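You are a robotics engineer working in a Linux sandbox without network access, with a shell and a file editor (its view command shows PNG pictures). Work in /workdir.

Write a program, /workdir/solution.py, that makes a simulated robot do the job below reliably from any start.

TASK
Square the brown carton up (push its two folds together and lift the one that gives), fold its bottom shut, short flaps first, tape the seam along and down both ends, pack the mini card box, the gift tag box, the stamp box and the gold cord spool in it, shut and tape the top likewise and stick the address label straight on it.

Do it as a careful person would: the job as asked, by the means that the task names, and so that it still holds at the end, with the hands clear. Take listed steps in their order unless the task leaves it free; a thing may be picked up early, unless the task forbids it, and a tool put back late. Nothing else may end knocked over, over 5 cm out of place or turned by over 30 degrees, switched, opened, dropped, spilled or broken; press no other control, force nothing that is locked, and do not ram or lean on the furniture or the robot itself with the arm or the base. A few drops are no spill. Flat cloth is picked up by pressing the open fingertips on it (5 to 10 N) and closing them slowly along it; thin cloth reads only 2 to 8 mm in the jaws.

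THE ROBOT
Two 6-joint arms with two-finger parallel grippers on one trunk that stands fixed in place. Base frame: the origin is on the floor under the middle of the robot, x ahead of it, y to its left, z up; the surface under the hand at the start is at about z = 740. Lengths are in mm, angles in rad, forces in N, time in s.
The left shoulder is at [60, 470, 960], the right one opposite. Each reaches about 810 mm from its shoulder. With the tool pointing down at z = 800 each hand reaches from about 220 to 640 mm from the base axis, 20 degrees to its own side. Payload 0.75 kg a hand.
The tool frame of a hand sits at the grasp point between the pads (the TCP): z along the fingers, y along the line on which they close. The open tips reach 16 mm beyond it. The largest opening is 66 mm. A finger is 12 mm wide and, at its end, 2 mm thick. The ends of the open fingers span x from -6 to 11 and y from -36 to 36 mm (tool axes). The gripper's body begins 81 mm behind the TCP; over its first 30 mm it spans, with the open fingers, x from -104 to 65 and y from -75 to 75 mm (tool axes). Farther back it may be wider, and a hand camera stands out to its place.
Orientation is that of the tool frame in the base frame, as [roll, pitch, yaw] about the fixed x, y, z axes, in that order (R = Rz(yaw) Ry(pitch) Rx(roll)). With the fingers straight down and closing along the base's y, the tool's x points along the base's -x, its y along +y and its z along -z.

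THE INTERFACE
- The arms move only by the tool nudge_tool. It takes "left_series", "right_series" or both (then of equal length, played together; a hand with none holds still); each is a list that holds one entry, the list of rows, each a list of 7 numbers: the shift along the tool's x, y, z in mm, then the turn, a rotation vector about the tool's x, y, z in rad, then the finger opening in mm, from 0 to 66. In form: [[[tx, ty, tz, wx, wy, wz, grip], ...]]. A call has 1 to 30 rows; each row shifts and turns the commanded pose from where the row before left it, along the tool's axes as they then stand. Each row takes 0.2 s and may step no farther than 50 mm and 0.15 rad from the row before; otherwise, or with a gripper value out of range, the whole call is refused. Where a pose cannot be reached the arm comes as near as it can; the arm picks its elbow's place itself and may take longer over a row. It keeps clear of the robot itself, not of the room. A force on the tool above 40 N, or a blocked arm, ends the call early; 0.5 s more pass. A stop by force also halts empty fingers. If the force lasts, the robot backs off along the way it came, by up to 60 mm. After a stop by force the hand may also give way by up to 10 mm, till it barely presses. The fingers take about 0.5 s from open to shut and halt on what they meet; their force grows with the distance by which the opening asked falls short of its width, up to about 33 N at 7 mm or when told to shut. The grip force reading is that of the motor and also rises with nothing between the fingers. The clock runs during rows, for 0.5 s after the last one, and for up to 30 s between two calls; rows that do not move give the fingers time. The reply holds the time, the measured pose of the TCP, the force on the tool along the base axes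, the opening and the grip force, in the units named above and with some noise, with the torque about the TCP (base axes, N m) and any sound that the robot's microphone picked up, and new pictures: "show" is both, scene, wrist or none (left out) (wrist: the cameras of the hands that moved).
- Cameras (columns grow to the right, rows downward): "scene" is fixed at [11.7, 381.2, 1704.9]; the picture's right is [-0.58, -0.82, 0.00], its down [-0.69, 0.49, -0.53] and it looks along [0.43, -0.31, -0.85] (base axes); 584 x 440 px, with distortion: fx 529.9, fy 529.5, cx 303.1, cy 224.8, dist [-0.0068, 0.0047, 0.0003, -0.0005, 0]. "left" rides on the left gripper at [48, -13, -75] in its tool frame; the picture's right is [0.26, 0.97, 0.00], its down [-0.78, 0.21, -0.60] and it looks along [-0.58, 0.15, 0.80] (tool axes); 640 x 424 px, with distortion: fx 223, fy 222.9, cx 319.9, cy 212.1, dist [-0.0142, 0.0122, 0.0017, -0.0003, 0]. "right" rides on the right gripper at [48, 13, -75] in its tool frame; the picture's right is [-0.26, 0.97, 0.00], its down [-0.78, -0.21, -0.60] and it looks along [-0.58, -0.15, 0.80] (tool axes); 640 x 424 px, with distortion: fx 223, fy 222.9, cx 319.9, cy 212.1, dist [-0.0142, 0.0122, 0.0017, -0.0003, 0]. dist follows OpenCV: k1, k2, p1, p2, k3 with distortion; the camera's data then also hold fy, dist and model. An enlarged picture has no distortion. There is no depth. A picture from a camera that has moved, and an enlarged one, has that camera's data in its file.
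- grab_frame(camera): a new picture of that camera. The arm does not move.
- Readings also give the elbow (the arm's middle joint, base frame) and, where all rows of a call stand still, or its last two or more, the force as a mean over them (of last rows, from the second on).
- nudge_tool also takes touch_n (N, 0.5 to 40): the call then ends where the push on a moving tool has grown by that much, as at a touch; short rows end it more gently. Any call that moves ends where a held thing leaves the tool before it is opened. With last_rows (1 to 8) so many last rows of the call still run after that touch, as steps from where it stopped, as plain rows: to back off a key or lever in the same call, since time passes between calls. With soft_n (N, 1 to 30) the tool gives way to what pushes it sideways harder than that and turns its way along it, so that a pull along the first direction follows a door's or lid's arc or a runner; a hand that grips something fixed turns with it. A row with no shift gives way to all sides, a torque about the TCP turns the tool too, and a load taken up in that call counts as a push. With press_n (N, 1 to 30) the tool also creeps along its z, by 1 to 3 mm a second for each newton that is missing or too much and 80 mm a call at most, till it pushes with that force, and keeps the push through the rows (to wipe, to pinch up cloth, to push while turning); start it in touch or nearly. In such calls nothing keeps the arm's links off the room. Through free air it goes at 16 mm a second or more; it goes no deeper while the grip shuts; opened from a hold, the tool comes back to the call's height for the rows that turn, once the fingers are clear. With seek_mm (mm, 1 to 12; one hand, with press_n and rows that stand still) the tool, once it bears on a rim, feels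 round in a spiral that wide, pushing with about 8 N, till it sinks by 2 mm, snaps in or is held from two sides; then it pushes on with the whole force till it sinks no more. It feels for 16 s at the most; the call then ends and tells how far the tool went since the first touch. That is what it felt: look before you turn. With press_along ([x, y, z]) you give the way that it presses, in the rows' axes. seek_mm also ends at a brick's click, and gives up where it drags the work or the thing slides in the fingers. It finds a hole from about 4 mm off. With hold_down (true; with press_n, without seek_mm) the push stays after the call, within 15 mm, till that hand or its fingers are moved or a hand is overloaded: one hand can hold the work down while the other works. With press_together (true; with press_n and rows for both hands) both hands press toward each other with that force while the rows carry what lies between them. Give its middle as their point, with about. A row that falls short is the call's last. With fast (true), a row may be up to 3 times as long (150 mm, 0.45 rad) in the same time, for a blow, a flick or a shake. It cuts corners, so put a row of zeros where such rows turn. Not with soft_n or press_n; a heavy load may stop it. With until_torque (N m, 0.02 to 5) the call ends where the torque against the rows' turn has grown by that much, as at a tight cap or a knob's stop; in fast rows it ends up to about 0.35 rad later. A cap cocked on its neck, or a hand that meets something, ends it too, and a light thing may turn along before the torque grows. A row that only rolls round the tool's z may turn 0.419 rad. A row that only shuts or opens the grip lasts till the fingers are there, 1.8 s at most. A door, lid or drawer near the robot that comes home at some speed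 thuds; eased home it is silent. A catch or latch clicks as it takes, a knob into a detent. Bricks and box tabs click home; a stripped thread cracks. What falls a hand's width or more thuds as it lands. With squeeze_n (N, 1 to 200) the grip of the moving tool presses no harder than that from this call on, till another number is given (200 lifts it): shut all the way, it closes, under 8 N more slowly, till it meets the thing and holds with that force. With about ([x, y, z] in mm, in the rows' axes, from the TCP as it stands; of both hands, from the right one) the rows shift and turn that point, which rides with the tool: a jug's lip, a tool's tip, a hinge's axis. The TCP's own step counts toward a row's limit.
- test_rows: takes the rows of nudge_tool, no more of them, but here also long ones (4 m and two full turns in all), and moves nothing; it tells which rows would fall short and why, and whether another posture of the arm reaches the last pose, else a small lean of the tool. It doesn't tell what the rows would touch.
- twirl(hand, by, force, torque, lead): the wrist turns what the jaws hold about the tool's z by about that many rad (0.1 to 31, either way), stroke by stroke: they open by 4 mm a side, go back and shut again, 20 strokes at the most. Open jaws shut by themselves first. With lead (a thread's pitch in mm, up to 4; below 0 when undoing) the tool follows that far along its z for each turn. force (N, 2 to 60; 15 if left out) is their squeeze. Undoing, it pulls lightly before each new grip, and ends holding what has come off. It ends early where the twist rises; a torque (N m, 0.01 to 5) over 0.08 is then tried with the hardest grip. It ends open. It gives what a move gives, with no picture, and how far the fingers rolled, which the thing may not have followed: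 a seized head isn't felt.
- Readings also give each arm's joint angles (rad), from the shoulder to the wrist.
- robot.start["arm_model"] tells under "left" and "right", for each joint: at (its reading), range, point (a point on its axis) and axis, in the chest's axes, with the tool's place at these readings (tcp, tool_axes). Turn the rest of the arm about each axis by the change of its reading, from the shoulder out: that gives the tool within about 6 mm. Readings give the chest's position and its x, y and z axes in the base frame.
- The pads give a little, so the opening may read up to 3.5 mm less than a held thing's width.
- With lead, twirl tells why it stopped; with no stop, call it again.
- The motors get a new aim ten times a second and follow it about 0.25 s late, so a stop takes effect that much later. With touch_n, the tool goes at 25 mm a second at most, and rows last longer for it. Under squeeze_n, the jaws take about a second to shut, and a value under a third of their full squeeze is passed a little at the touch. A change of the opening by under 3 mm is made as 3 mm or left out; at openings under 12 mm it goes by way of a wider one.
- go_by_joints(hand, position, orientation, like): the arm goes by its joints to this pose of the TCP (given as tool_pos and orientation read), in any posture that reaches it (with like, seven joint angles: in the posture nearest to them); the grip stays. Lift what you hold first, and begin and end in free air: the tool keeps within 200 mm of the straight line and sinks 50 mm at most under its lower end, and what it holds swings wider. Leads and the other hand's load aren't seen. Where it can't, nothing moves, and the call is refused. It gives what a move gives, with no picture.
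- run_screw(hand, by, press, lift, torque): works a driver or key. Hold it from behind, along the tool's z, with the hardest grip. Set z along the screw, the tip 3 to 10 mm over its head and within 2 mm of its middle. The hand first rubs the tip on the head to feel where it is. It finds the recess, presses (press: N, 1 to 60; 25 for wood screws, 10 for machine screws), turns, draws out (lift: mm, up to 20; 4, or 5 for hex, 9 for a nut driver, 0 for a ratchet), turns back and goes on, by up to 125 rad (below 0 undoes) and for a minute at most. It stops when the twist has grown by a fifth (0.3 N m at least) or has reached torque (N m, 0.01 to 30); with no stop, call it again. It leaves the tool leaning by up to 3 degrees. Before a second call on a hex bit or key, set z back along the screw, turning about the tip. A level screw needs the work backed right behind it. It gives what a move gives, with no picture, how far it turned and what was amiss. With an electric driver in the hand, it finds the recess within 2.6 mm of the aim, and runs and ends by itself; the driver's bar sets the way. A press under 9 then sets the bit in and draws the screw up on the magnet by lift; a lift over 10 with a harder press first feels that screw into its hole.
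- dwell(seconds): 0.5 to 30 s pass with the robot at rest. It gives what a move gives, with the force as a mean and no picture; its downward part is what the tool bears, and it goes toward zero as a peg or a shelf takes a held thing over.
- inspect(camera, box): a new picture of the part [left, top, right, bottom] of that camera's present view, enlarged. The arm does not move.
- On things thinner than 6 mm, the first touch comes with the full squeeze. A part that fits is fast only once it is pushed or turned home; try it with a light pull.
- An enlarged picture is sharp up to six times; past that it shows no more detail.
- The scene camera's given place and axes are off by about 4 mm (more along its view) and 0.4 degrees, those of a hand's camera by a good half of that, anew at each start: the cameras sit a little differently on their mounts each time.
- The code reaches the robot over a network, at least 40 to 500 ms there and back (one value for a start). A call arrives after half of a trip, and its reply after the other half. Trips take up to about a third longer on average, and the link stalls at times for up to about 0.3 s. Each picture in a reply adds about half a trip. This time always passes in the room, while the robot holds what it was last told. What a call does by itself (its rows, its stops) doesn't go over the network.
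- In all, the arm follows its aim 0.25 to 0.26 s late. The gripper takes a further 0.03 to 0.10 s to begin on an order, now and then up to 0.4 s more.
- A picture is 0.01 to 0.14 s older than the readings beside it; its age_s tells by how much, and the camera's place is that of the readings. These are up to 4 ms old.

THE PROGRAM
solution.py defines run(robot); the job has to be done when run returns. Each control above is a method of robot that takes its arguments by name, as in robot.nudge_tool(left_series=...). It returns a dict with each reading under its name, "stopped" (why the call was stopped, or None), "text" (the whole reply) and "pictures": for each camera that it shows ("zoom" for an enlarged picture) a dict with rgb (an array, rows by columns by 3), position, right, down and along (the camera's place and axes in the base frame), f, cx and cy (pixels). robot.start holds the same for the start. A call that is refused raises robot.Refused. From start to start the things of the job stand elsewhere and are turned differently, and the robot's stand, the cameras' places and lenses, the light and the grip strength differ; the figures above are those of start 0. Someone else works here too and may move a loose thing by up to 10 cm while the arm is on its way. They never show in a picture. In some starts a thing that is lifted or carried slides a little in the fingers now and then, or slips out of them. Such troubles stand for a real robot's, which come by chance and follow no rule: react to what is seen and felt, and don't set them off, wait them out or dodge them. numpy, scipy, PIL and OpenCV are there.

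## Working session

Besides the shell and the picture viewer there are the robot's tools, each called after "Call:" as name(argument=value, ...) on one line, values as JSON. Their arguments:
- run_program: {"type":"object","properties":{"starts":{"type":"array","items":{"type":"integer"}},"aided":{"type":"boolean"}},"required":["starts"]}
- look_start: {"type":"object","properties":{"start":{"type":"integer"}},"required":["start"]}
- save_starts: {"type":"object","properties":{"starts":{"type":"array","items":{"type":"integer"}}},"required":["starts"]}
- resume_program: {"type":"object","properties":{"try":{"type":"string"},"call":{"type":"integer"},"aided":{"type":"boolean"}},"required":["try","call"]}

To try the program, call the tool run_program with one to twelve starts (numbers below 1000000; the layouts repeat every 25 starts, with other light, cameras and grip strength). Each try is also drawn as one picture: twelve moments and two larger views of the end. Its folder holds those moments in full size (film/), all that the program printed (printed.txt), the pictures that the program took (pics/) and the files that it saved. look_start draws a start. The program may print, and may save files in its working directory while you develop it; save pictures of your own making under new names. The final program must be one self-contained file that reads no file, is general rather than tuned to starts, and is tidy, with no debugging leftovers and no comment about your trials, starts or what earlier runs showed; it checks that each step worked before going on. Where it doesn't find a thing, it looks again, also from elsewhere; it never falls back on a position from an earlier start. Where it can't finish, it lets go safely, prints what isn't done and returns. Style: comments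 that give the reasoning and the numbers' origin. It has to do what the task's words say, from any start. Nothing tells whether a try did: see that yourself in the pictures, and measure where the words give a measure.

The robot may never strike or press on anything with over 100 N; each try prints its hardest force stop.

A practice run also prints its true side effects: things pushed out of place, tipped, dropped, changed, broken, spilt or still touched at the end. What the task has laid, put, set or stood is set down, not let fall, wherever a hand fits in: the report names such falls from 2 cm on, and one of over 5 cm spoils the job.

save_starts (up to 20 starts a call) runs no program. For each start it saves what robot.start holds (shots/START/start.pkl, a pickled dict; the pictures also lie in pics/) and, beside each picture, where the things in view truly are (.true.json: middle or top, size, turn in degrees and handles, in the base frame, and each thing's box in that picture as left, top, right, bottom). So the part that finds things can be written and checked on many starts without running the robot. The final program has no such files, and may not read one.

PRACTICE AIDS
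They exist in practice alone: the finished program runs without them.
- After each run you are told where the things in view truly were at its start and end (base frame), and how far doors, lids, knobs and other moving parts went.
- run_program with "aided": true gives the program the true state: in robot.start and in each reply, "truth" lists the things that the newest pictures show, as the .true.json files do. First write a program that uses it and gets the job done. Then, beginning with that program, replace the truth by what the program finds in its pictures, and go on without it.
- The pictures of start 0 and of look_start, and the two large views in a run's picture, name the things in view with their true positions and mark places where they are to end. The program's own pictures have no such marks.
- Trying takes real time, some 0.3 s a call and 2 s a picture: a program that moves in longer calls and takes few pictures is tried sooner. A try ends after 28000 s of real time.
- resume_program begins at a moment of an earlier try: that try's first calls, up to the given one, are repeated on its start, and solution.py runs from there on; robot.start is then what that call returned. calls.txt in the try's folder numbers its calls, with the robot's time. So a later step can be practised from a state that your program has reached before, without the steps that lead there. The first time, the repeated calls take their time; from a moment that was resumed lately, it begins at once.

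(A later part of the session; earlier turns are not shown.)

```bash
cd /workdir && sed -n 800,1120p src/h_job.py
```

```text
    def tape(self):
        """Tape the seam in one strip: up the far wall, along the top toward the robot, and down the near wall.

        The tape takes only where the roller presses within 12 mm of the seam, and is then heard to rip off its roll.
        Every push shifts the gun a little in the jaws, so it is measured anew before each stretch. The roller goes round
        the edges in the air, where it cannot hook behind them.
        """
        rig, left, S = self.rig, self.rig.left, self.seam_frame()
        wall = LONG / 2 + BOARD + ROLLER

        def go(*stops, speed=40):
            self.move(right=[self.gun_aim(S, *stop) for stop in stops], speed=speed, rest=1)

        def measure(*stops):
            go(*stops)
            self.see_held_gun()

        def aim(*stops):
            go(*stops, speed=70)
            rig.settle("right")

        def lay(*stops, speed=40, fresh=False):
            rig.heard = ""
            for stop in stops:
                go(stop, speed=speed)
                NOTE("lay", stop[:2], np.round(at(inv(S), (rig.right.now @ inv(self.grip))[:3, 3])), np.round(rig.right.force @ S[:3, :3]))
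                if abs(at(inv(S), (rig.right.now @ inv(self.grip))[:3, 3])[0] - stop[0]) > 45 and stop[1] > 0:
                    raise Trouble("the tape gun's roller is caught")
            if "rip" not in rig.heard or "snap" in rig.heard and not fresh:
                raise Trouble("the tape did not run off in one piece")

        self.travel(right=self.gun_aim(S, 160, 40, 102))
        measure((150, 25, 104))
        measure((145, -20, 108))
        aim((137, -36, 108))
        lay((wall, -36, 108, -4), (wall, -36, 108, -5.8), (wall, -5, 108, -5.8), fresh=True)
        measure((wall, 2, 105, -2.5), (124, 12, 102, -1.5), (118, 22, 102, -0.5), (106, 26, 100))
        aim((98, 19, 100))
        lay((96, ROLLER, 100, 0, -3), (88, ROLLER, 99, 0, -7), (20, ROLLER, 95, 0, -8))
        # The tape holds the flaps now, so the left hand can make way and hold the carton from the side.
        self.move(left=[left.now @ pose(-15 * Z), shifted(left.now @ pose(-30 * Z), S[:3, :3] @ [-10, 70, 30])], speed=80, rest=1)
        measure((20, 20, 90))
        left.grip = 0
        R = self.pick("left", stances(S[:3, :3] @ [0, -1, -1], 20), lambda R: [tip_pose(at(S, [30, 55, 2]), R)],
                      self.scene(without=["carton"], other=("right", None)), "hold the carton")
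        hold = tip_pose(at(S, [30, 55, 2]), R)
        self.move(left=[hold @ pose(-50 * Z), shifted(hold, 10 * Z), left.pressing(hold, -14 * Z)], speed=100, rest=1)
        aim((26, 19, 90))
        lay((26, ROLLER, 90, 0, -8), (-40, ROLLER, 80, 0, -8), (-110, ROLLER, 50, 0, -7), speed=60)
        measure((-122, ROLLER, 45, 0, -5), (-145, 10, 35), (-145, -10, 30))
        aim((-136, -25, 30))
        lay((-wall, -25, 30, 3), (-wall, -25, 30, 5.5), (-wall, -48, 30, 5.5))
        # Raising the handle brings the blade onto the tape.
        for elevation in (44, 48, 52, 56, 60, 64):
            go((-wall - (elevation - 44) / 5, -48, elevation, 5))
            if "snap" in rig.heard:
                break
        go((-170, -48, 50), (-170, 60, 60), speed=80)
        self.grip = pose(self.grip[:3, 3], axes(self.grip[:3, 2] * [1, 0, 1], y=-Y))      # unloaded, the jaws square the handle again
        self.move(left=[hold, hold @ pose(-60 * Z)], speed=60)

    def seal(self):
        self.locate("right", ["tape gun"])
        self.hold_shut()
        self.take_gun()
        self.tape()
        self.put_back()
        self.bend_wrist(False)
        self.carton = self.carton.but(taped=True)
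        try:
            gaps = tape_gaps(self.see_carton(right=-70), self.carton, self.screens("carton"))
        finally:
            self.carton = self.last_seen = self.carton.but(taped=False)
        if gaps > 1:
            raise Trouble("the tape does not cover the seam and both ends")
        self.carton = self.carton.but(taped=True)
        self.carton = self.last_seen = self.carton if self.carton.taped[1] else self.carton.upended()

    # -- Goods --------------------------------------------------------------

    def pack(self, name):
        """Set one of the goods down in its corner of the carton."""
        self.face_robot(2.2)
        self.locate("left", [name])
        rig, arm, carton = self.rig, self.rig.left, self.carton
        size, (along, aside, height) = np.array(GOODS[name][0], float), GOODS[name][1]
        near = np.sign(carton.T[:3, 0] @ (arm.chain.shoulder - carton.T[:3, 3]))
        slot = carton.T @ pose([near * along, aside, BOARD - WALL_HALF[0] + height], rz(np.pi * (near * along < 0)))
        outward = np.sign(near * along * aside)

        def carrying(choice):
            spin, offset, lean, tilt = choice
            grip = tip_pose([offset, 0, size[2] - 15], axes(ry(-lean * DEG) @ -Z, x=X))
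            take = self.places[name] @ pose(R=rz(spin * DEG)) @ grip
            # The hand's rail is nearly as wide as the carton, so the hand leans till the rail is in the middle.
            put = slot @ turn_about([0, -outward * size[1] / 2, 0], outward * tilt * DEG * X) @ grip
            return [take, take @ pose(-60 * Z)] + [shifted(put, up * Z) for up in (190 - height, 120, 80, 40, 0)]

        spins = range(0, 360, 30) if size[0] == size[1] else (0, 180)
        options = [(abs(offset) / 25 + lean / 60 + abs(tilt - 14) / 10, (spin, offset, lean, tilt)) for spin in spins
                   for offset in ((0,) if size[0] == size[1] else (-14, 0, 14)) for lean in (0, 8, 16, 24) for tilt in (10, 14, 18, 22)]
        width = min(OPEN, size[1] + 14)
        scene = self.scene(without=[name, "tray"])
        cost, choice = choose(arm, options, carrying, scene, width, steady=False)
        if choice is None:
            raise Trouble("the left hand has no room to pack the " + name)
        NOTE("pack", name, cost, choice); WHY(arm, carrying(choice), scene, width)
        self.travel(rest=2, left=carrying(choice)[1])
        self.places[name] = self.unmoved(name, self.sights(["left"], self.corners(name), 15))
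        take, _, above, *_, put = carrying(choice)
        way = [shifted(take, up * Z) for up in (0, 25, 70)]
        self.grasp(arm, name, inv(self.places[name]) @ take, way, 10)
        self.move(left=way[-1], speed=100)
        self.carry(good_balls(size))
        self.travel(left=above)
        rig.settle("left")
        self.confirm()
        self.move(left=shifted(put, 25 * Z), speed=110, rest=1)
        rig.settle("left", tries=1)
        self.feel()
        self.move(left=put, speed=50, rest=1)
        self.forget_held()
        rig.fingers(left=width)
        self.move(left=[shifted(put, 30 * Z), above], speed=120, rest=2)
        if find(self.sights(HANDS, carton.outline()), THINGS[name], slot, carton.boxes(), 40) is None:
            print("The %s was let go inside the carton, but is not seen in its corner." % name)
        self.goods.remove(name)
        del self.places[name], self.things[name]

    # -- Label --------------------------------------------------------------

    def take_label(self):
        """Pinch the label by the end that sticks out of the feeder, and peel it off upward."""
        self.locate("right", ["label feeder"])
        rig, right, S, label = self.rig, self.rig.right, self.seam_frame(), self.places["label feeder"]
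        way = [label @ pose(d) for d in ([0, 0, 0], [12, 0, 50], [15, 0, 140])]

        def taking(pitch, slant, side):
            # Where the feeder stands close to the robot, the fingers come at a wide slant and slip over the label's side edge.
            before = [-25, -slant / 4, 0] if abs(slant) < 50 else [-2, -54 * np.sign(slant), 0]
            return [pinching(F, pitch, slant, side) for F in [label @ pose(before)] + way]

        options = [((pitch / 35) ** 2 + lay / 30 + abs(slant - 45) / 40, (pitch, lay, sense * slant, side)) for pitch in (15, 22, 30, 38, 46)
                   for lay in (30, 38, 46) for slant in (15, 30, 45, 52, 60, 66, 72) for sense in (1, -1) for side in (1, -1)]
        cost, choice = choose(right, options, lambda c: taking(c[0], *c[2:]) + laying(S, *c[1:]), self.scene(), 12.0, steady=False)
        if choice is None:
            raise Trouble("the right hand has no room to take the label")
        NOTE("label", cost, choice)
        pitch, self.label_plan = choice[0], choice[1:]
        right.grip = 12 + 2 * PINCH[0] * np.sin(pitch * DEG)
        before, take, *lifted = taking(pitch, *choice[2:])
        self.travel(right=shifted(before, 45 * Z))
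        self.move(right=before, speed=60, rest=1)
        rig.settle("right")
        seen = self.unmoved("label feeder", self.sights(("right", "scene"), self.corners("label feeder"), 25))
        self.move(right=shifted(take, seen[:3, 3] - label[:3, 3]), speed=30, rest=1)
        rig.fingers(right=0, squeeze=15, rows=6)
        self.held, self.grip = Held(right, "label", None, None), pinching(HERE, 0, *choice[2:])
        if not rig.move(right=lifted, speed=50, rest=1):    # the jerk of peeling may be taken for a slip; the next step looks
            self.move(right=lifted[-1], speed=50, rest=1)
        self.carry(np.array([[x, y, -x / 4, 12, 8] for x in (60, 105) for y in (-30, 30)]))

    def dab(self, arm, poses):
        """Wiping would drag the carton along, so the fingertips press spot after spot."""
        self.move(speed=70, **{arm.name: [P for T in poses for P in (
            shifted(T, 7 * Z), arm.pressing(T, -6 * Z), arm.pressing(T, -8 * Z), shifted(T, 7 * Z))]})

    def label_error(self):
        """The shift and turn along the table that make up for how the label is seen to hang in the hand."""
        right = self.rig.right
        F, droop = right.aim @ inv(self.grip) @ pose(PINCH), DROOP * np.cos(self.label_plan[0] * DEG)

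        def hanging(x):
            return hanging_label(F @ moved(HERE, x), droop + x[6] * DEG)

        edges, wanted = hanging(np.zeros(7))
        sights = self.sights(("left", "scene"), box_corners(edges), 25)
        x, _, share = max((fit(sights, lambda x: hanging(x)[0], wider * np.array([6, 6, 2, 2, 2, 5, 6]), [], 10.0) for wider in (1, 2, 3)), key=lambda found: found[1])
        NOTE("held label", share, np.round(x, 1))
        if share < FOUND:
            self.forget_held()
            raise Trouble("the label is not in the hand")
        end = hanging(x)[1]
        return pose(wanted[:3, 3], rz(heading(wanted[:3, 1]) - heading(end[:3, 1]))) @ pose(-end[:3, 3])

    def lay_label(self):
        """Lay the label on, free end first; the left hand presses that end down while the right one lets go."""
        rig, left, right, S = self.rig, self.rig.left, self.rig.right, self.seam_frame()
        L, poses = label_place(S, self.label_plan[1]), laying(S, *self.label_plan)
        self.look_from(left=self.vantage("left", at(L, [57, 0, 50]), 120, 50, 330))
        self.travel(right=shifted(poses[0], 20 * Z))
        self.move(right=poses[0], speed=50, rest=2)
        rig.settle("right")
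        self.confirm()
        error = self.label_error()
        over, *down = [error @ T for T in poses]
        self.move(right=[over] + down, speed=25, rest=1)
        spots = [(104, 0), (104, 24), (104, -24), (80, 0)]
        self.label_laid = True
        self.forget_held()
        R = self.pick("left", stances(-Z, 40), lambda R: dabbing(L, R, spots), self.scene(without=["carton"], other=("right", None)), "press the label")
        *first, hold = dabbing(L, R, spots)
        left.grip = 0
        self.travel(left=shifted(first[0], 40 * Z))
        self.dab(left, first)
        self.move(left=[shifted(hold, 7 * Z), left.pressing(hold, -7 * Z)], speed=70, rest=1)
        rig.fingers(right=8)
        self.move(right=[shifted(down[-1], L[:3, :3] @ d) for d in ([-25, 0, 2], [-45, 0, 15])], speed=30, rest=1)
        self.move(right=right.aim @ pose(-40 * Z), left=shifted(hold, 60 * Z))

    def see_label(self):
        """The label's frame on the carton."""
        sights, S = self.see_carton(), self.seam_frame()
        L = find(sights, THINGS["label"], label_place(S, 1), [], 80)
        if L is None:
            raise Trouble("the label is not on the carton")
        NOTE("label at", at(inv(S) @ L, LABEL[0] / 2 * X), wrap(2 * heading((inv(S) @ L)[:3, 0])) / 2 / DEG)
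        return pose([*L[:2, 3], S[2, 3]], rz(heading(L[:3, 0])))

    def press_label(self):
        """Press the label on in four rows of spots, two at a time."""
        L, spots = self.see_label(), [(x, 0) for x in np.linspace(107, 7, 8)]
        options = [(cost, R) for cost, R in stances(-Z, 40, closing=L[:3, 1]) if abs(R[2, 1]) < 0.02]
        (_, R), arm = min(((choose(arm, options, lambda R: dabbing(L, R, spots[::7]), self.scene(without=["carton"]), 56.0), arm)
                           for arm in self.rig.arms.values()), key=lambda plan: plan[0][0])
        if R is None:
            raise Trouble("the hands have no room to press the label on")
        arm.grip = 18
        self.travel(**{arm.name: shifted(dabbing(L, R, spots)[0], 30 * Z)})
        self.dab(arm, dabbing(L, R, spots))
        self.rig.fingers(**{arm.name: 56})
        self.dab(arm, dabbing(L, R, spots[::-1]))
        self.move(**{arm.name: shifted(arm.aim, 40 * Z)})
        askew = wrap(2 * (heading(self.see_label()[:3, 0]) - heading(self.carton.T[:3, 0]))) / 2
        print("The carton is packed, taped and labelled; the label is %.0f degrees off the seam." % abs(askew / DEG))
        self.done = True

    # -- The whole job ------------------------------------------------------

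    def back_off(self):
        """Take the load off the hands, let go of the carton and draw back from it."""
        rig, scene = self.rig, self.scene()
        if self.held and self.held.way and self.held.arm.width < EMPTY:
            self.forget_held()
        for arm in rig.arms.values():
            if not (self.held and self.held.arm is arm):
                arm.grip = min(OPEN, arm.width + 14)
        rig.move(speed=60, rest=3, **{h: arm.now for h, arm in rig.arms.items()})
        for h, arm in reversed(rig.arms.items()):
            T, away, up = arm.aim, -70 * arm.aim[:3, 2], 40 * Z
            if arm.load:
                away, up = 25 * unit(((T @ inv(self.grip))[:3, 3] - self.carton.T[:3, 3]) * [1, 1, 0]), 90 * Z
            elif scene.distance(T[:3, 3]) > 90:
                continue
            share = next((s for s in (1, 0.7, 0.4) if strain(arm, arm.solve(shifted(T, s * (away + up)))) < 50), 0.2)
            rig.move(speed=80, **{h: [shifted(T, share * away), shifted(T, share * (away + up))]})

    def recover(self):
        """After trouble: get clear, see how the carton stands now, and put back what a hand still holds."""
        self.back_off()
        if self.last_seen:
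            self.seek_carton()
            if self.held and self.held.way:
                self.put_back()
            self.bend_wrist(False)
            self.see_carton()

    def next_step(self):
        """What the carton, as last seen, needs next: a method and its arguments."""
        if self.last_seen is None:
            return self.survey,
        if self.carton.T[2, 2] < -0.7 and not any(self.carton.taped):
            self.carton = self.carton.upended()     # both ends of the open tube are alike
        carton = self.carton
        folds, upright, (shut, bottom_shut) = carton.folds[0] / DEG, carton.T[2, 2], carton.taped
        if shut:
            return self.press_label if self.label_laid else self.lay_label if self.held else self.take_label,
        if upright < -0.7 and bottom_shut:
            return self.roll,
        if upright < 0.7:
            return self.stand_up if bottom_shut or carton.skew > 78 * DEG else self.square_up,
        if folds[[1, 3]].min() > 35:
            return self.seal,
        # Long flaps wedge fast on short ones that stand 5 degrees above level; the one over the goods is held down instead.
        short = [(h, wanted > 45) for h, wanted in (("right", 86), ("left", 45 if bottom_shut else 86)) if folds[self.facing(0)[h]] < wanted]
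        if not short or folds[[1, 3]].max() > 35:
            return self.crease_long,
        if folds[[1, 3]].max() > -12:
            return self.flare,
        if bottom_shut and self.goods:
            return self.pack, self.goods[0]
        return self.fold_short, *short[0]

    def undone(self):
        taped = self.last_seen.taped if self.last_seen else (False, False)
        parts = [("square the carton up", self.last_seen and abs(self.last_seen.skew / DEG - 90) < 12), ("fold and tape the bottom", taped[1]),
                 *(("pack the " + name, name not in self.goods) for name in GOODS), ("shut and tape the top", taped[0]), ("stick the label on", self.done)]
        return [what for what, done in parts if not done]

    def work(self):
        """Every step ends with a look, and the next is chosen by what was seen, so a step that failed is taken again."""
        tries, troubles = Counter(), 0
        while not self.done and troubles < TRIES:
            try:
                if troubles:
                    self.recover()
                troubles = 0
                step = self.next_step()
                stage = step, self.last_seen and self.last_seen.taped
                tries[stage] += 1
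                if tries[stage] > TRIES:
                    break
                step[0](*step[1:])
            except Trouble as trouble:
                print("Trouble: %s." % trouble)
                troubles += 1
        if not self.done:
            print("Not done: %s." % ", ".join(self.undone()))
```

```bash
cd /workdir && cat src/c_rig.py src/e_plan.py
```

```text
# ---------------------------------------------------------------------------
# Pictures and motion.
# ---------------------------------------------------------------------------
TABLE = 740.0
ROW_S = 0.2
OPEN = 66.0
# The soft joints yield to torque (rad per N m) and trail their command by their friction (rad).
JOINT_GIVE = np.array([0.13, 0.13, 0.12, 0.9, 0.7, 2.0]) * DEG
JOINT_YIELD = np.array([0.75, 0.28, 0.25, 0.9, 0.7, 2.5]) * DEG
JOINT_DRAG = np.array([0.27, 0.6, 0.48, 0.12, 0.13, 0.28]) * DEG


def camera_pose(picture):
    u, _, vt = np.linalg.svd(np.column_stack([picture["right"], picture["down"], picture["along"]]))
    return pose(picture["position"], u @ vt)


class View:
    """A picture without distortion, the pose of its camera (x right, y down, z along) and its arm's joint readings."""

    def __init__(self, picture, T, name, read_q=None):
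        self.T, self.name, self.read_q = T, name, read_q
        self.f, self.centre = float(picture["f"]), np.array([picture["cx"], picture["cy"]]) - 0.5   # counted from pixel middles
        self.rgb = np.ascontiguousarray(picture["rgb"])
        if picture.get("dist") is not None:
            K = np.array([[self.f, 0, self.centre[0]], [0, picture["fy"], self.centre[1]], [0, 0, 1]])
            even = K.copy()
            even[1, 1] = self.f
            maps = cv2.initUndistortRectifyMap(K, np.array(picture["dist"], float), None, even, self.rgb.shape[1::-1], cv2.CV_32FC1)
            self.rgb = cv2.remap(self.rgb, *maps, cv2.INTER_CUBIC, borderMode=cv2.BORDER_REPLICATE)
        self.size = np.array(self.rgb.shape[1::-1])

    @property
    def eye(self):
        return self.T[:3, 3]

    def project(self, P):
        Q = (np.asarray(P, float) - self.eye) @ self.T[:3, :3]
        return self.f * Q[..., :2] / np.maximum(Q[..., 2:], 1.0) + self.centre

    def rays(self, uv):
        xy = (np.asarray(uv, float) - self.centre) / self.f
        d = np.concatenate([xy, np.ones_like(xy[..., :1])], -1) @ self.T[:3, :3].T
        return d / np.linalg.norm(d, axis=-1, keepdims=True)

    def hit(self, uv, height):
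        """Where the rays of these pixels cross a level plane."""
        d = self.rays(uv)
        return self.eye + d * ((height - self.eye[2]) / np.minimum(d[..., 2:], -1e-3))

    def holds(self, uv, margin=2):
        return ((uv >= margin) & (uv <= self.size - 1 - margin)).all(-1)


def sample(image, uv):
    """Values of an image at pixel places of any array shape."""
    flat = np.clip(uv, -9, 9999).astype(np.float32).reshape(-1, 2)
    n = len(flat)
    grid = np.concatenate([flat, np.zeros((512 - n % 512, 2), np.float32)]).reshape(-1, 512, 2)
    values = cv2.remap(image, grid, None, cv2.INTER_LINEAR)
    return values.reshape(-1, *image.shape[2:])[:n].reshape(uv.shape[:-1] + image.shape[2:])


class Arm:
    """What is known of one arm. `aim` is where the tool should truly be, `command` what the robot holds."""

    def __init__(self, name, start):
        self.name = name
        self.stated = Chain(start["arm_model"][name], np.array(start["chest position"]))
        self.chain = copy.copy(self.stated)     # with the shoulder where it truly is
        self.offset = np.zeros(6)       # true minus read joint angles, from the calibration
        self.mount = np.eye(4)          # the camera's true pose in its stated pose
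        self.load = None                # mass (kg) and middle (tool frame) of what the hand holds
        self.carried = None             # balls that cover it
        self.grip = OPEN
        self.read(start)
        self.resume()

    def read(self, reply):
        key = self.name + "_"
        self.read_pose = pose(reply[key + "tool_pos"], Rotation.from_euler("xyz", reply[key + "orientation"]).as_matrix())
        self.read_q = self.chain.angles(reply[key + "joint angles"])
        self.force = np.array(reply[key + "ft_force"])
        self.width = reply[key + "gripper_width"]

    def resume(self):
        """Go on from where the arm stands, as the robot does after a stop."""
        self.aim_q = self.q
        self.command = self.read_pose
        self.drag = np.zeros(6)
        self.bias = np.zeros(6)

    @property
    def q(self):
        return self.read_q + self.offset

    @property
    def now(self):
        return self.chain.forward(self.q)

    @property
    def aim(self):
        return self.chain.forward(self.aim_q)

    @property
    def flipped(self):
        """Whether the wrist is bent backward."""
        return self.aim_q[4] < 0

    def solve(self, T):
        """Angles for a tool pose, with the wrist bent the way that it is now."""
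        return self.chain.inverse(T, flip=self.flipped)

    def order(self, q):
        """The pose to command so that the joints truly come to q, in spite of sag and friction."""
        self.drag = np.clip(self.drag + 4 * (q - self.aim_q), -JOINT_DRAG, JOINT_DRAG)
        self.bias = self.bias * np.exp(-np.abs(q - self.aim_q).max())
        self.aim_q = q
        own = self.chain.weight(q)
        sag = JOINT_GIVE * own + JOINT_YIELD * (self.chain.weight(q, self.load) - own)
        return self.stated.forward(q - self.offset - sag + self.drag + self.bias)

    def pressing(self, T, force, point=(0, 0, 16)):
        """The aim that leaves the tool at T while this point of it pushes with the force (N, base frame)."""
        q = self.solve(T)
        torque = self.chain.jacobian(q).T @ np.r_[force, np.cross(T[:3, :3] @ point, force)] / 1000
        return self.chain.forward(q + JOINT_YIELD * torque)

    def row(self, q):
        step = inv(self.command) @ self.order(q)
        shift, turn = step[:3, 3], rotvec(step[:3, :3])
        cut = min(1.0, 49.0 / (np.linalg.norm(shift) + 1e-9), 0.147 / (np.linalg.norm(turn) + 1e-9))
        shift, turn = np.round(shift * cut, 1), np.round(turn * cut, 3)
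        self.command = self.command @ pose(shift, rot(turn))
        return shift.tolist() + turn.tolist() + [float(self.grip)]


class Rig:
    """The robot, moved and seen in true coordinates."""

    def __init__(self, robot):
        self.robot = robot
        self.arms = {h: Arm(h, robot.start) for h in HANDS}
        self.left, self.right = self.arms["left"], self.arms["right"]
        self.lenses = {c: {k: v for k, v in p.items() if k != "rgb"} | {"size": p["rgb"].shape[1::-1]}
                       for c, p in robot.start["pictures"].items()}
        self.scene_pose = camera_pose(self.lenses["scene"])
        self.heard = ""
        for h, arm in self.arms.items():
            arm.camera = inv(arm.read_pose) @ camera_pose(self.lenses[h])

    def call(self, control, **arguments):
        try:
            reply = getattr(self.robot, control)(**arguments)
        except self.robot.Refused as refusal:
            raise Trouble("the robot refused: %s" % refusal)
        for h, arm in self.arms.items():
            if h + "_tool_pos" in reply:
                arm.read(reply)
        self.heard += " ".join(line for line in reply["text"].split("\n") if "heard:" in line)
        return reply

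    def camera(self, name):
        if name == "scene":
            return self.scene_pose
        arm = self.arms[name]
        return arm.now @ arm.camera @ arm.mount

    def look(self, name, points=None, margin=1.15):
        """A picture; with points, enlarged (6 times at most) so that it just shows them."""
        T, lens = self.camera(name), self.lenses[name]
        origin = T, name, self.arms[name].read_q if name in HANDS else None
        if points is not None:
            Q = at(inv(T), points).reshape(-1, 3)
            uv = lens["f"] * Q[:, :2] / np.maximum(Q[:, 2:], 1.0) + [lens["cx"], lens["cy"]]
            size = np.array(lens["size"], float)
            low, high = np.clip(uv.min(0), 0, size), np.clip(uv.max(0), 0, size)
            half = size / 2 * np.clip(((high - low) / size).max() * margin, 1 / 6, 1)
            if half[0] < 0.45 * size[0]:
                middle = np.clip((low + high) / 2, half, size - half)
                box = np.round(np.r_[middle - half, middle + half]).astype(int).tolist()
                return View(self.call("inspect", camera=name, box=box)["pictures"]["zoom"], *origin)
        return View(self.call("grab_frame", camera=name)["pictures"][name], *origin)

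    def play(self, joints, **options):
        """Run the arms through these true joint angles, one row each. Tells whether all rows ran."""
        count = len(next(iter(joints.values())))
        for first in range(0, count, 30):
            series = {h + "_series": [[self.arms[h].row(q) for q in qs[first:first + 30]]] for h, qs in joints.items()}
            reply = self.call("nudge_tool", **series, **options)
            if reply["stopped"] or "out of reach" in reply["text"]:
                print("stopped:", reply["stopped"] or "out of reach")
                self.anchor()
                return False
        return True

    def move(self, speed=150.0, spin=0.6, rest=0, squeeze=None, **paths):
        """Straight moves through the given poses; both hands pass their poses at the same moments."""
        paths = {h: [self.arms[h].aim] + (list(p) if isinstance(p, list) else [p]) for h, p in paths.items()}
        legs = max(len(p) for p in paths.values())
        paths = {h: p + p[-1:] * (legs - len(p)) for h, p in paths.items()}
        steps = np.array([[gap(a, b) for a, b in zip(p, p[1:])] for p in paths.values()]).max(0)
        clock = np.r_[0, np.cumsum(np.maximum((steps / [speed, spin]).max(1), 1e-3))]
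        # Every corner of a long leg gets a row of its own; short legs are run through.
        marks = [0.0]
        for a, b in zip(clock, clock[1:]):
            if b - marks[-1] > 0.6 * ROW_S or b == clock[-1]:
                marks += np.linspace(marks[-1], b, int(np.ceil((b - marks[-1]) / ROW_S - 0.05)) + 1 or 2)[1:].tolist() or [b]
        joints = {}
        for h, path in paths.items():
            chain, q, joints[h] = self.arms[h].chain, self.arms[h].aim_q, []
            for t in marks[1:] + marks[-1:] * rest:
                k = min(np.searchsorted(clock, t - 1e-9) - 1, legs - 2)
                q = chain.inverse(blend(path[k], path[k + 1], (t - clock[k]) / (clock[k + 1] - clock[k])), q)
                joints[h].append(q)
        return self.play(joints, **({} if squeeze is None else {"squeeze_n": squeeze}))

    def rows_of(self, rest=0, pace=0.45, **ways):
        """Postures, one a row, that take the arms through these true joint angles and end together."""
        joints = {}
        for h, way in ways.items():
            arm, joints[h] = self.arms[h], []
            for a, b in zip([arm.aim_q] + way, way):
                poses = [arm.chain.forward(k) for k in np.linspace(a, b, 9)]
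                far, turn = np.array([gap(*pair) for pair in zip(poses, poses[1:])]).max(0) * 8
                count = max(np.abs(b - a).max() / (2 * pace * ROW_S), far / (100 * pace), turn / (0.3 * pace))
                joints[h] += list(np.linspace(a, b, int(count) + 3)[1:])
        count = max(len(qs) for qs in joints.values()) + 1 + rest
        return {h: qs + qs[-1:] * (count - len(qs)) for h, qs in joints.items()}

    def jump(self, hand, q):
        """Let the robot plan the way to these true joint angles; this may change the wrist posture."""
        arm = self.arms[hand]
        arm.bias = np.zeros(6)
        T = arm.order(q)
        try:
            reply = self.call("go_by_joints", hand=hand, position=T[:3, 3].tolist(), like=arm.chain.reading(q - arm.offset),
                              orientation=Rotation.from_matrix(T[:3, :3]).as_euler("xyz").tolist())
        except Trouble as refusal:
            reply = {"stopped": str(refusal)}
        if reply["stopped"]:
            print("stopped:", reply["stopped"])
            arm.resume()
            return False
        arm.command = T
        arm.aim_q = arm.chain.inverse(arm.aim, arm.q)
        return True

    def anchor(self, rise=0.0):
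        """Rows count from the commanded pose, which the readings do not tell and a stop changes. A move to a given pose fixes it."""
        for arm in self.arms.values():
            arm.resume()
        for h, arm in self.arms.items():
            self.jump(h, arm.q - [0, rise, 0, 0, 0, 0])

    def settle(self, *hands, tolerance=1.2, tries=3):
        """In free air, trim the commands till the tools stand at their aims."""
        for _ in range(tries):
            late = [self.arms[h] for h in hands if gap(self.arms[h].now, self.arms[h].aim) @ np.array([1, 100]) > tolerance + 0.5]
            if not late:
                return
            for arm in late:
                error = arm.aim_q - arm.q
                error[np.abs(error) < 0.0012] = 0
                arm.bias = arm.bias + 0.8 * error
                arm.drag = np.where(error == 0, arm.drag, np.sign(error) * JOINT_DRAG)
            self.play({arm.name: [arm.aim_q] * 3 for arm in late})

    def fingers(self, squeeze=None, rows=4, **widths):
        for h, width in widths.items():
            self.arms[h].grip = width
        self.play({h: [self.arms[h].aim_q] * rows for h in widths}, **({} if squeeze is None else {"squeeze_n": squeeze}))


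# ---------------------------------------------------------------------------
# Keeping clear. An arm is covered by balls, everything else by boxes (pose, half size).
# ---------------------------------------------------------------------------
TIP = 16.0      # the fingertips reach this far beyond the TCP


def tip_pose(point, R):
    """Tool pose that has the middle of its fingertips at this point."""
    return pose(np.asarray(point, float) - TIP * R[:, 2], R)


def box(T, low, high):
    """The box between two corners given in the frame T."""
    low, high = np.array(low, float), np.array(high, float)
    return T @ pose((low + high) / 2), np.abs(high - low) / 2


def cylinder(T, radius, low, high):
    """As box, round the z axis of T; its half size has only two numbers."""
    return T @ pose((low + high) / 2 * Z), np.array([radius, (high - low) / 2])


def placed(T, solids):
    return [(T @ F, half) for F, half in solids]


def box_corners(boxes):
    signs = np.array([[i, j, k] for i in (-1, 1) for j in (-1, 1) for k in (-1, 1)])
    return np.concatenate([at(T, signs * half) for T, half in boxes])


def hand_balls(width, side):
    """Rows of x, y, z, radius (tool frame) and the clearance wanted, which is least near the fingertips."""
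    balls = [(2, j * width / 2, TIP - 3, 6, -12) for j in (-1, 1)]      # the tips themselves are meant to touch
    for back in (9, 16, 25, 36, 50, 66, 82):
        # Seen in the hand cameras: a finger widens and thickens by 0.39 mm for each mm behind its tip.
        wide, thick = min(4 + 0.39 * back, 28), min(2 + 0.39 * back, 26)
        balls += [(i * (wide - thick / 2), j * (width + thick) / 2, TIP - back, thick / 2, 0.12 * (back - 9))
                  for i in (-1, 0, 1) for j in (-1, 1)]
    balls += [(x, y, -86, 14, 10) for x in (-8, 8) for y in (-62, -40, -14, 14, 40, 62)]               # rail
    balls += [(x, y, -78, 5, 10) for x in (-16, 16) for y in (-71, 71)]
    balls += [(56, -13 * side, -81, 15, 10), (35, -13 * side, -95, 14, 10)]                            # camera
    balls += [(x, y, z, 20, 10) for x in (-50, -74, -98) for y in (-9, 9) for z in (-108, -132)]       # bracket
    balls += [(0, 0, -120, 28, 12), (0, 0, -160, 38, 12), (0, 0, -200, 44, 12)]                        # wrist
    return np.array(balls, float)


def arm_balls(arm, Q, width=None, laden=True):
    """Middles (postures x balls x 3), radii and wanted clearances of an arm and of what it carries."""
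    chain, Q = arm.chain, np.atleast_2d(Q)
    hand = hand_balls(arm.grip if width is None else width, chain.side)
    if laden and arm.carried is not None:
        hand = np.vstack([hand, arm.carried])
    upper = Rotation.from_euler("ZY", np.c_[Q[:, 0], Q[:, 1] + chain.crook]).as_matrix()
    fore = Rotation.from_euler("ZY", np.c_[Q[:, 0], Q[:, 1] + Q[:, 2]]).as_matrix()
    R = fore @ Rotation.from_euler("ZYZ", Q[:, 3:]).as_matrix()
    elbow = chain.shoulder + chain.upper * upper[:, :, 2]
    wrist = elbow + chain.fore * fore[:, :, 2]
    share = np.linspace(0, 0.84, 6)[None, :, None]
    middles = np.concatenate([wrist[:, None] + (hand[:, :3] + chain.hand * Z) @ R.transpose(0, 2, 1),
                              elbow[:, None] + share * (wrist - elbow)[:, None]], 1)
    return middles, np.r_[hand[:, 3], [42.0] * 6], np.r_[hand[:, 4], [15.0] * 6]


class Obstacles:
    def __init__(self, boxes, other=None):
        """other: the balls of the other arm, as arm_balls gives them for one posture."""
        self.frames = np.array([inv(T)[:3] for T, _ in boxes])
        self.halves = np.array([half for _, half in boxes])
        self.other = other

    def beside(self, other):
        both = copy.copy(self)
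        both.other = other
        return both

    def distance(self, P):
        """From each point to the nearest obstacle; below zero inside one."""
        local = (P @ self.frames[:, :, :3].reshape(-1, 3).T).reshape(P.shape[:-1] + (-1, 3)) + self.frames[:, :, 3]
        beyond = np.abs(local) - self.halves
        d = (np.linalg.norm(np.maximum(beyond, 0), axis=-1) + np.minimum(beyond.max(-1), 0)).min(-1)
        if self.other is not None:
            middles, radii, _ = self.other
            apart = cdist(P.reshape(-1, 3), middles[0]) - radii - 12     # the robot keeps a margin to itself
            d = np.minimum(d, apart.min(-1).reshape(d.shape))
        return d

    def crowding(self, balls):
        """For each posture, by how much (mm) the arm comes nearer than it should."""
        middles, radii, wanted = balls
        return (radii + wanted - self.distance(middles)).max(-1)


def leans(z, spread, step=10):
    """Directions up to `spread` degrees from z, each with a cost that is 1 at 30 degrees."""
    R = axes(z, x=[0.3, 0.1, 1])
    return [((tilt / 30) ** 2, R @ rz(a) @ ry(tilt * DEG) @ Z) for tilt in np.arange(0, spread + 1, step)
            for a in np.linspace(0, 2 * np.pi, max(1, round(360 * np.sin(tilt * DEG) / step)), endpoint=False)]


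def stances(z, spread, closing=None, step=10):
    """Tool rotations that lean from z, with costs; they close as nearly as can be along `closing`, or any way."""
    if closing is not None:
        return [(cost, axes(d, y=s * np.asarray(closing))) for cost, d in leans(z, spread, step) for s in (1, -1)]
    return [(cost, axes(d, x=[0.3, 0.1, 1]) @ rz(a * DEG)) for cost, d in leans(z, spread, step) for a in range(0, 360, 30)]


def strain(arm, q):
    """Cost of a posture near a joint stop, near the stretched arm or with the wrist straight."""
    chain = arm.chain
    room = min(chain.room(q), chain.room(q - arm.offset), abs(q[4]) - 8 * DEG) / DEG
    spare = (chain.upper + chain.fore) * (1 - np.cos((q[2] - chain.crook) / 2))       # mm of reach that are left
    return 100.0 if room < 4 or spare < 12 else max(0.0, 18 - room, (32 - spare) * 0.8) ** 2 / 150


def choose(arm, options, path, scenes, width=None, limit=12.0, steady=True):
    """The best of the options (cost, choice): path(choice) gives tool poses, each to keep clear of its scene.

    Returns the cost and the choice; 3 mm of missing clearance cost as much as a lean of 30 degrees.
    """
    best, chosen, known = limit, None, {}

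    def rate(k, T):
        key = (k, T.round(3).tobytes())      # many options share their first or their last pose
        if key not in known:
            q = arm.solve(T)
            cost = strain(arm, q)
            if cost < best:
                scene = scenes if isinstance(scenes, Obstacles) else scenes[k]
                cost += max(0.0, scene.crowding(arm_balls(arm, q, width))[0]) / 3
            known[key] = cost, q
        return known[key]

    for cost, choice in sorted(options, key=lambda option: option[0]):
        if cost >= best:
            break
        poses, worst, Q = path(choice), 0.0, {}
        for k in [0, len(poses) - 1] + list(range(1, len(poses) - 1)):
            extra, Q[k] = rate(k, poses[k])
            worst = max(worst, extra)
            if cost + worst >= best:
                break
        else:
            steps = np.abs(np.diff([Q[k] for k in sorted(Q)], axis=0))
            cost += worst + 0.03 * np.abs(Q[0] - arm.aim_q).sum() + 0.1 * steps.sum() + 100 * (steady and (steps > 1.2).any())
            if cost < best:
                best, chosen = cost, choice
    return best, chosen


def choose_both(arms, tasks, scenes, width=None, limit=12.0):
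    """As choose, for two arms that move together; tasks has options and path by hand. Each has first pick once."""
    best, chosen = 2 * limit, None
    for first, second in (HANDS, HANDS[::-1]):
        cost, choice = choose(arms[first], *tasks[first], scenes, width, min(limit, best))
        if choice is None:
            break
        shared = [scene.beside(arm_balls(arms[first], arms[first].solve(T), width)) for scene, T in zip(scenes, tasks[first][1](choice))]
        more, other = choose(arms[second], *tasks[second], shared, width, min(limit, best - cost))
        if other is not None:
            best, chosen = cost + more, {first: choice, second: other}
    return best, chosen


def route(arm, goal, scene):
    """Postures through which the arm gets to the goal. Each of its balls keeps 15 mm more than wanted (20 mm at least),
    except near the ends, where it may be as close as it is there."""
    start = arm.aim_q
    ends, radii, wanted = arm_balls(arm, [start, goal])
    spare = scene.distance(ends) - radii - 2

    def free(a, b):
        middles = arm_balls(arm, np.linspace(a, b, int(np.abs(a - b).max() / 0.035) + 3))[0]
        needed = (spare + 0.06 * np.linalg.norm(middles[:, None] - ends, axis=-1)).min(1)
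        return bool((scene.distance(middles) - radii >= np.minimum(np.maximum(wanted + 15, 20), needed)).all())

    def length(*postures):
        return sum(np.linalg.norm((a - b) * [1, 1, 1, 0.4, 0.4, 0.3]) for a, b in zip(postures, postures[1:]))

    if free(start, goal):
        return [goal]
    dice = np.random.default_rng(0)
    for scatter in (0.25, 0.5):
        # Ways round lie mostly above the straight way, where shoulder and elbow are drawn up.
        stops = start + dice.uniform(-0.1, 1.1, (120, 1)) * (goal - start) + scatter * dice.normal([0, -0.7, -0.4, 0, 0, 0], 1, (120, 6))
        stops = sorted((q for q in stops if arm.chain.room(q) > 0.1 and q[4] * np.sign(goal[4]) > 0.25), key=lambda q: length(start, q, goal))
        outs, ins = [], []
        for q in stops:
            out, home = free(start, q), free(q, goal)
            if out and home:
                return [q, goal]
            outs += [q] * out
            ins += [q] * home
        for a, b in sorted(((a, b) for a in outs for b in ins), key=lambda pair: length(start, *pair, goal))[:60]:
            if free(a, b):
                return [a, b, goal]
    raise Trouble("the %s arm finds no free way" % arm.name)
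```

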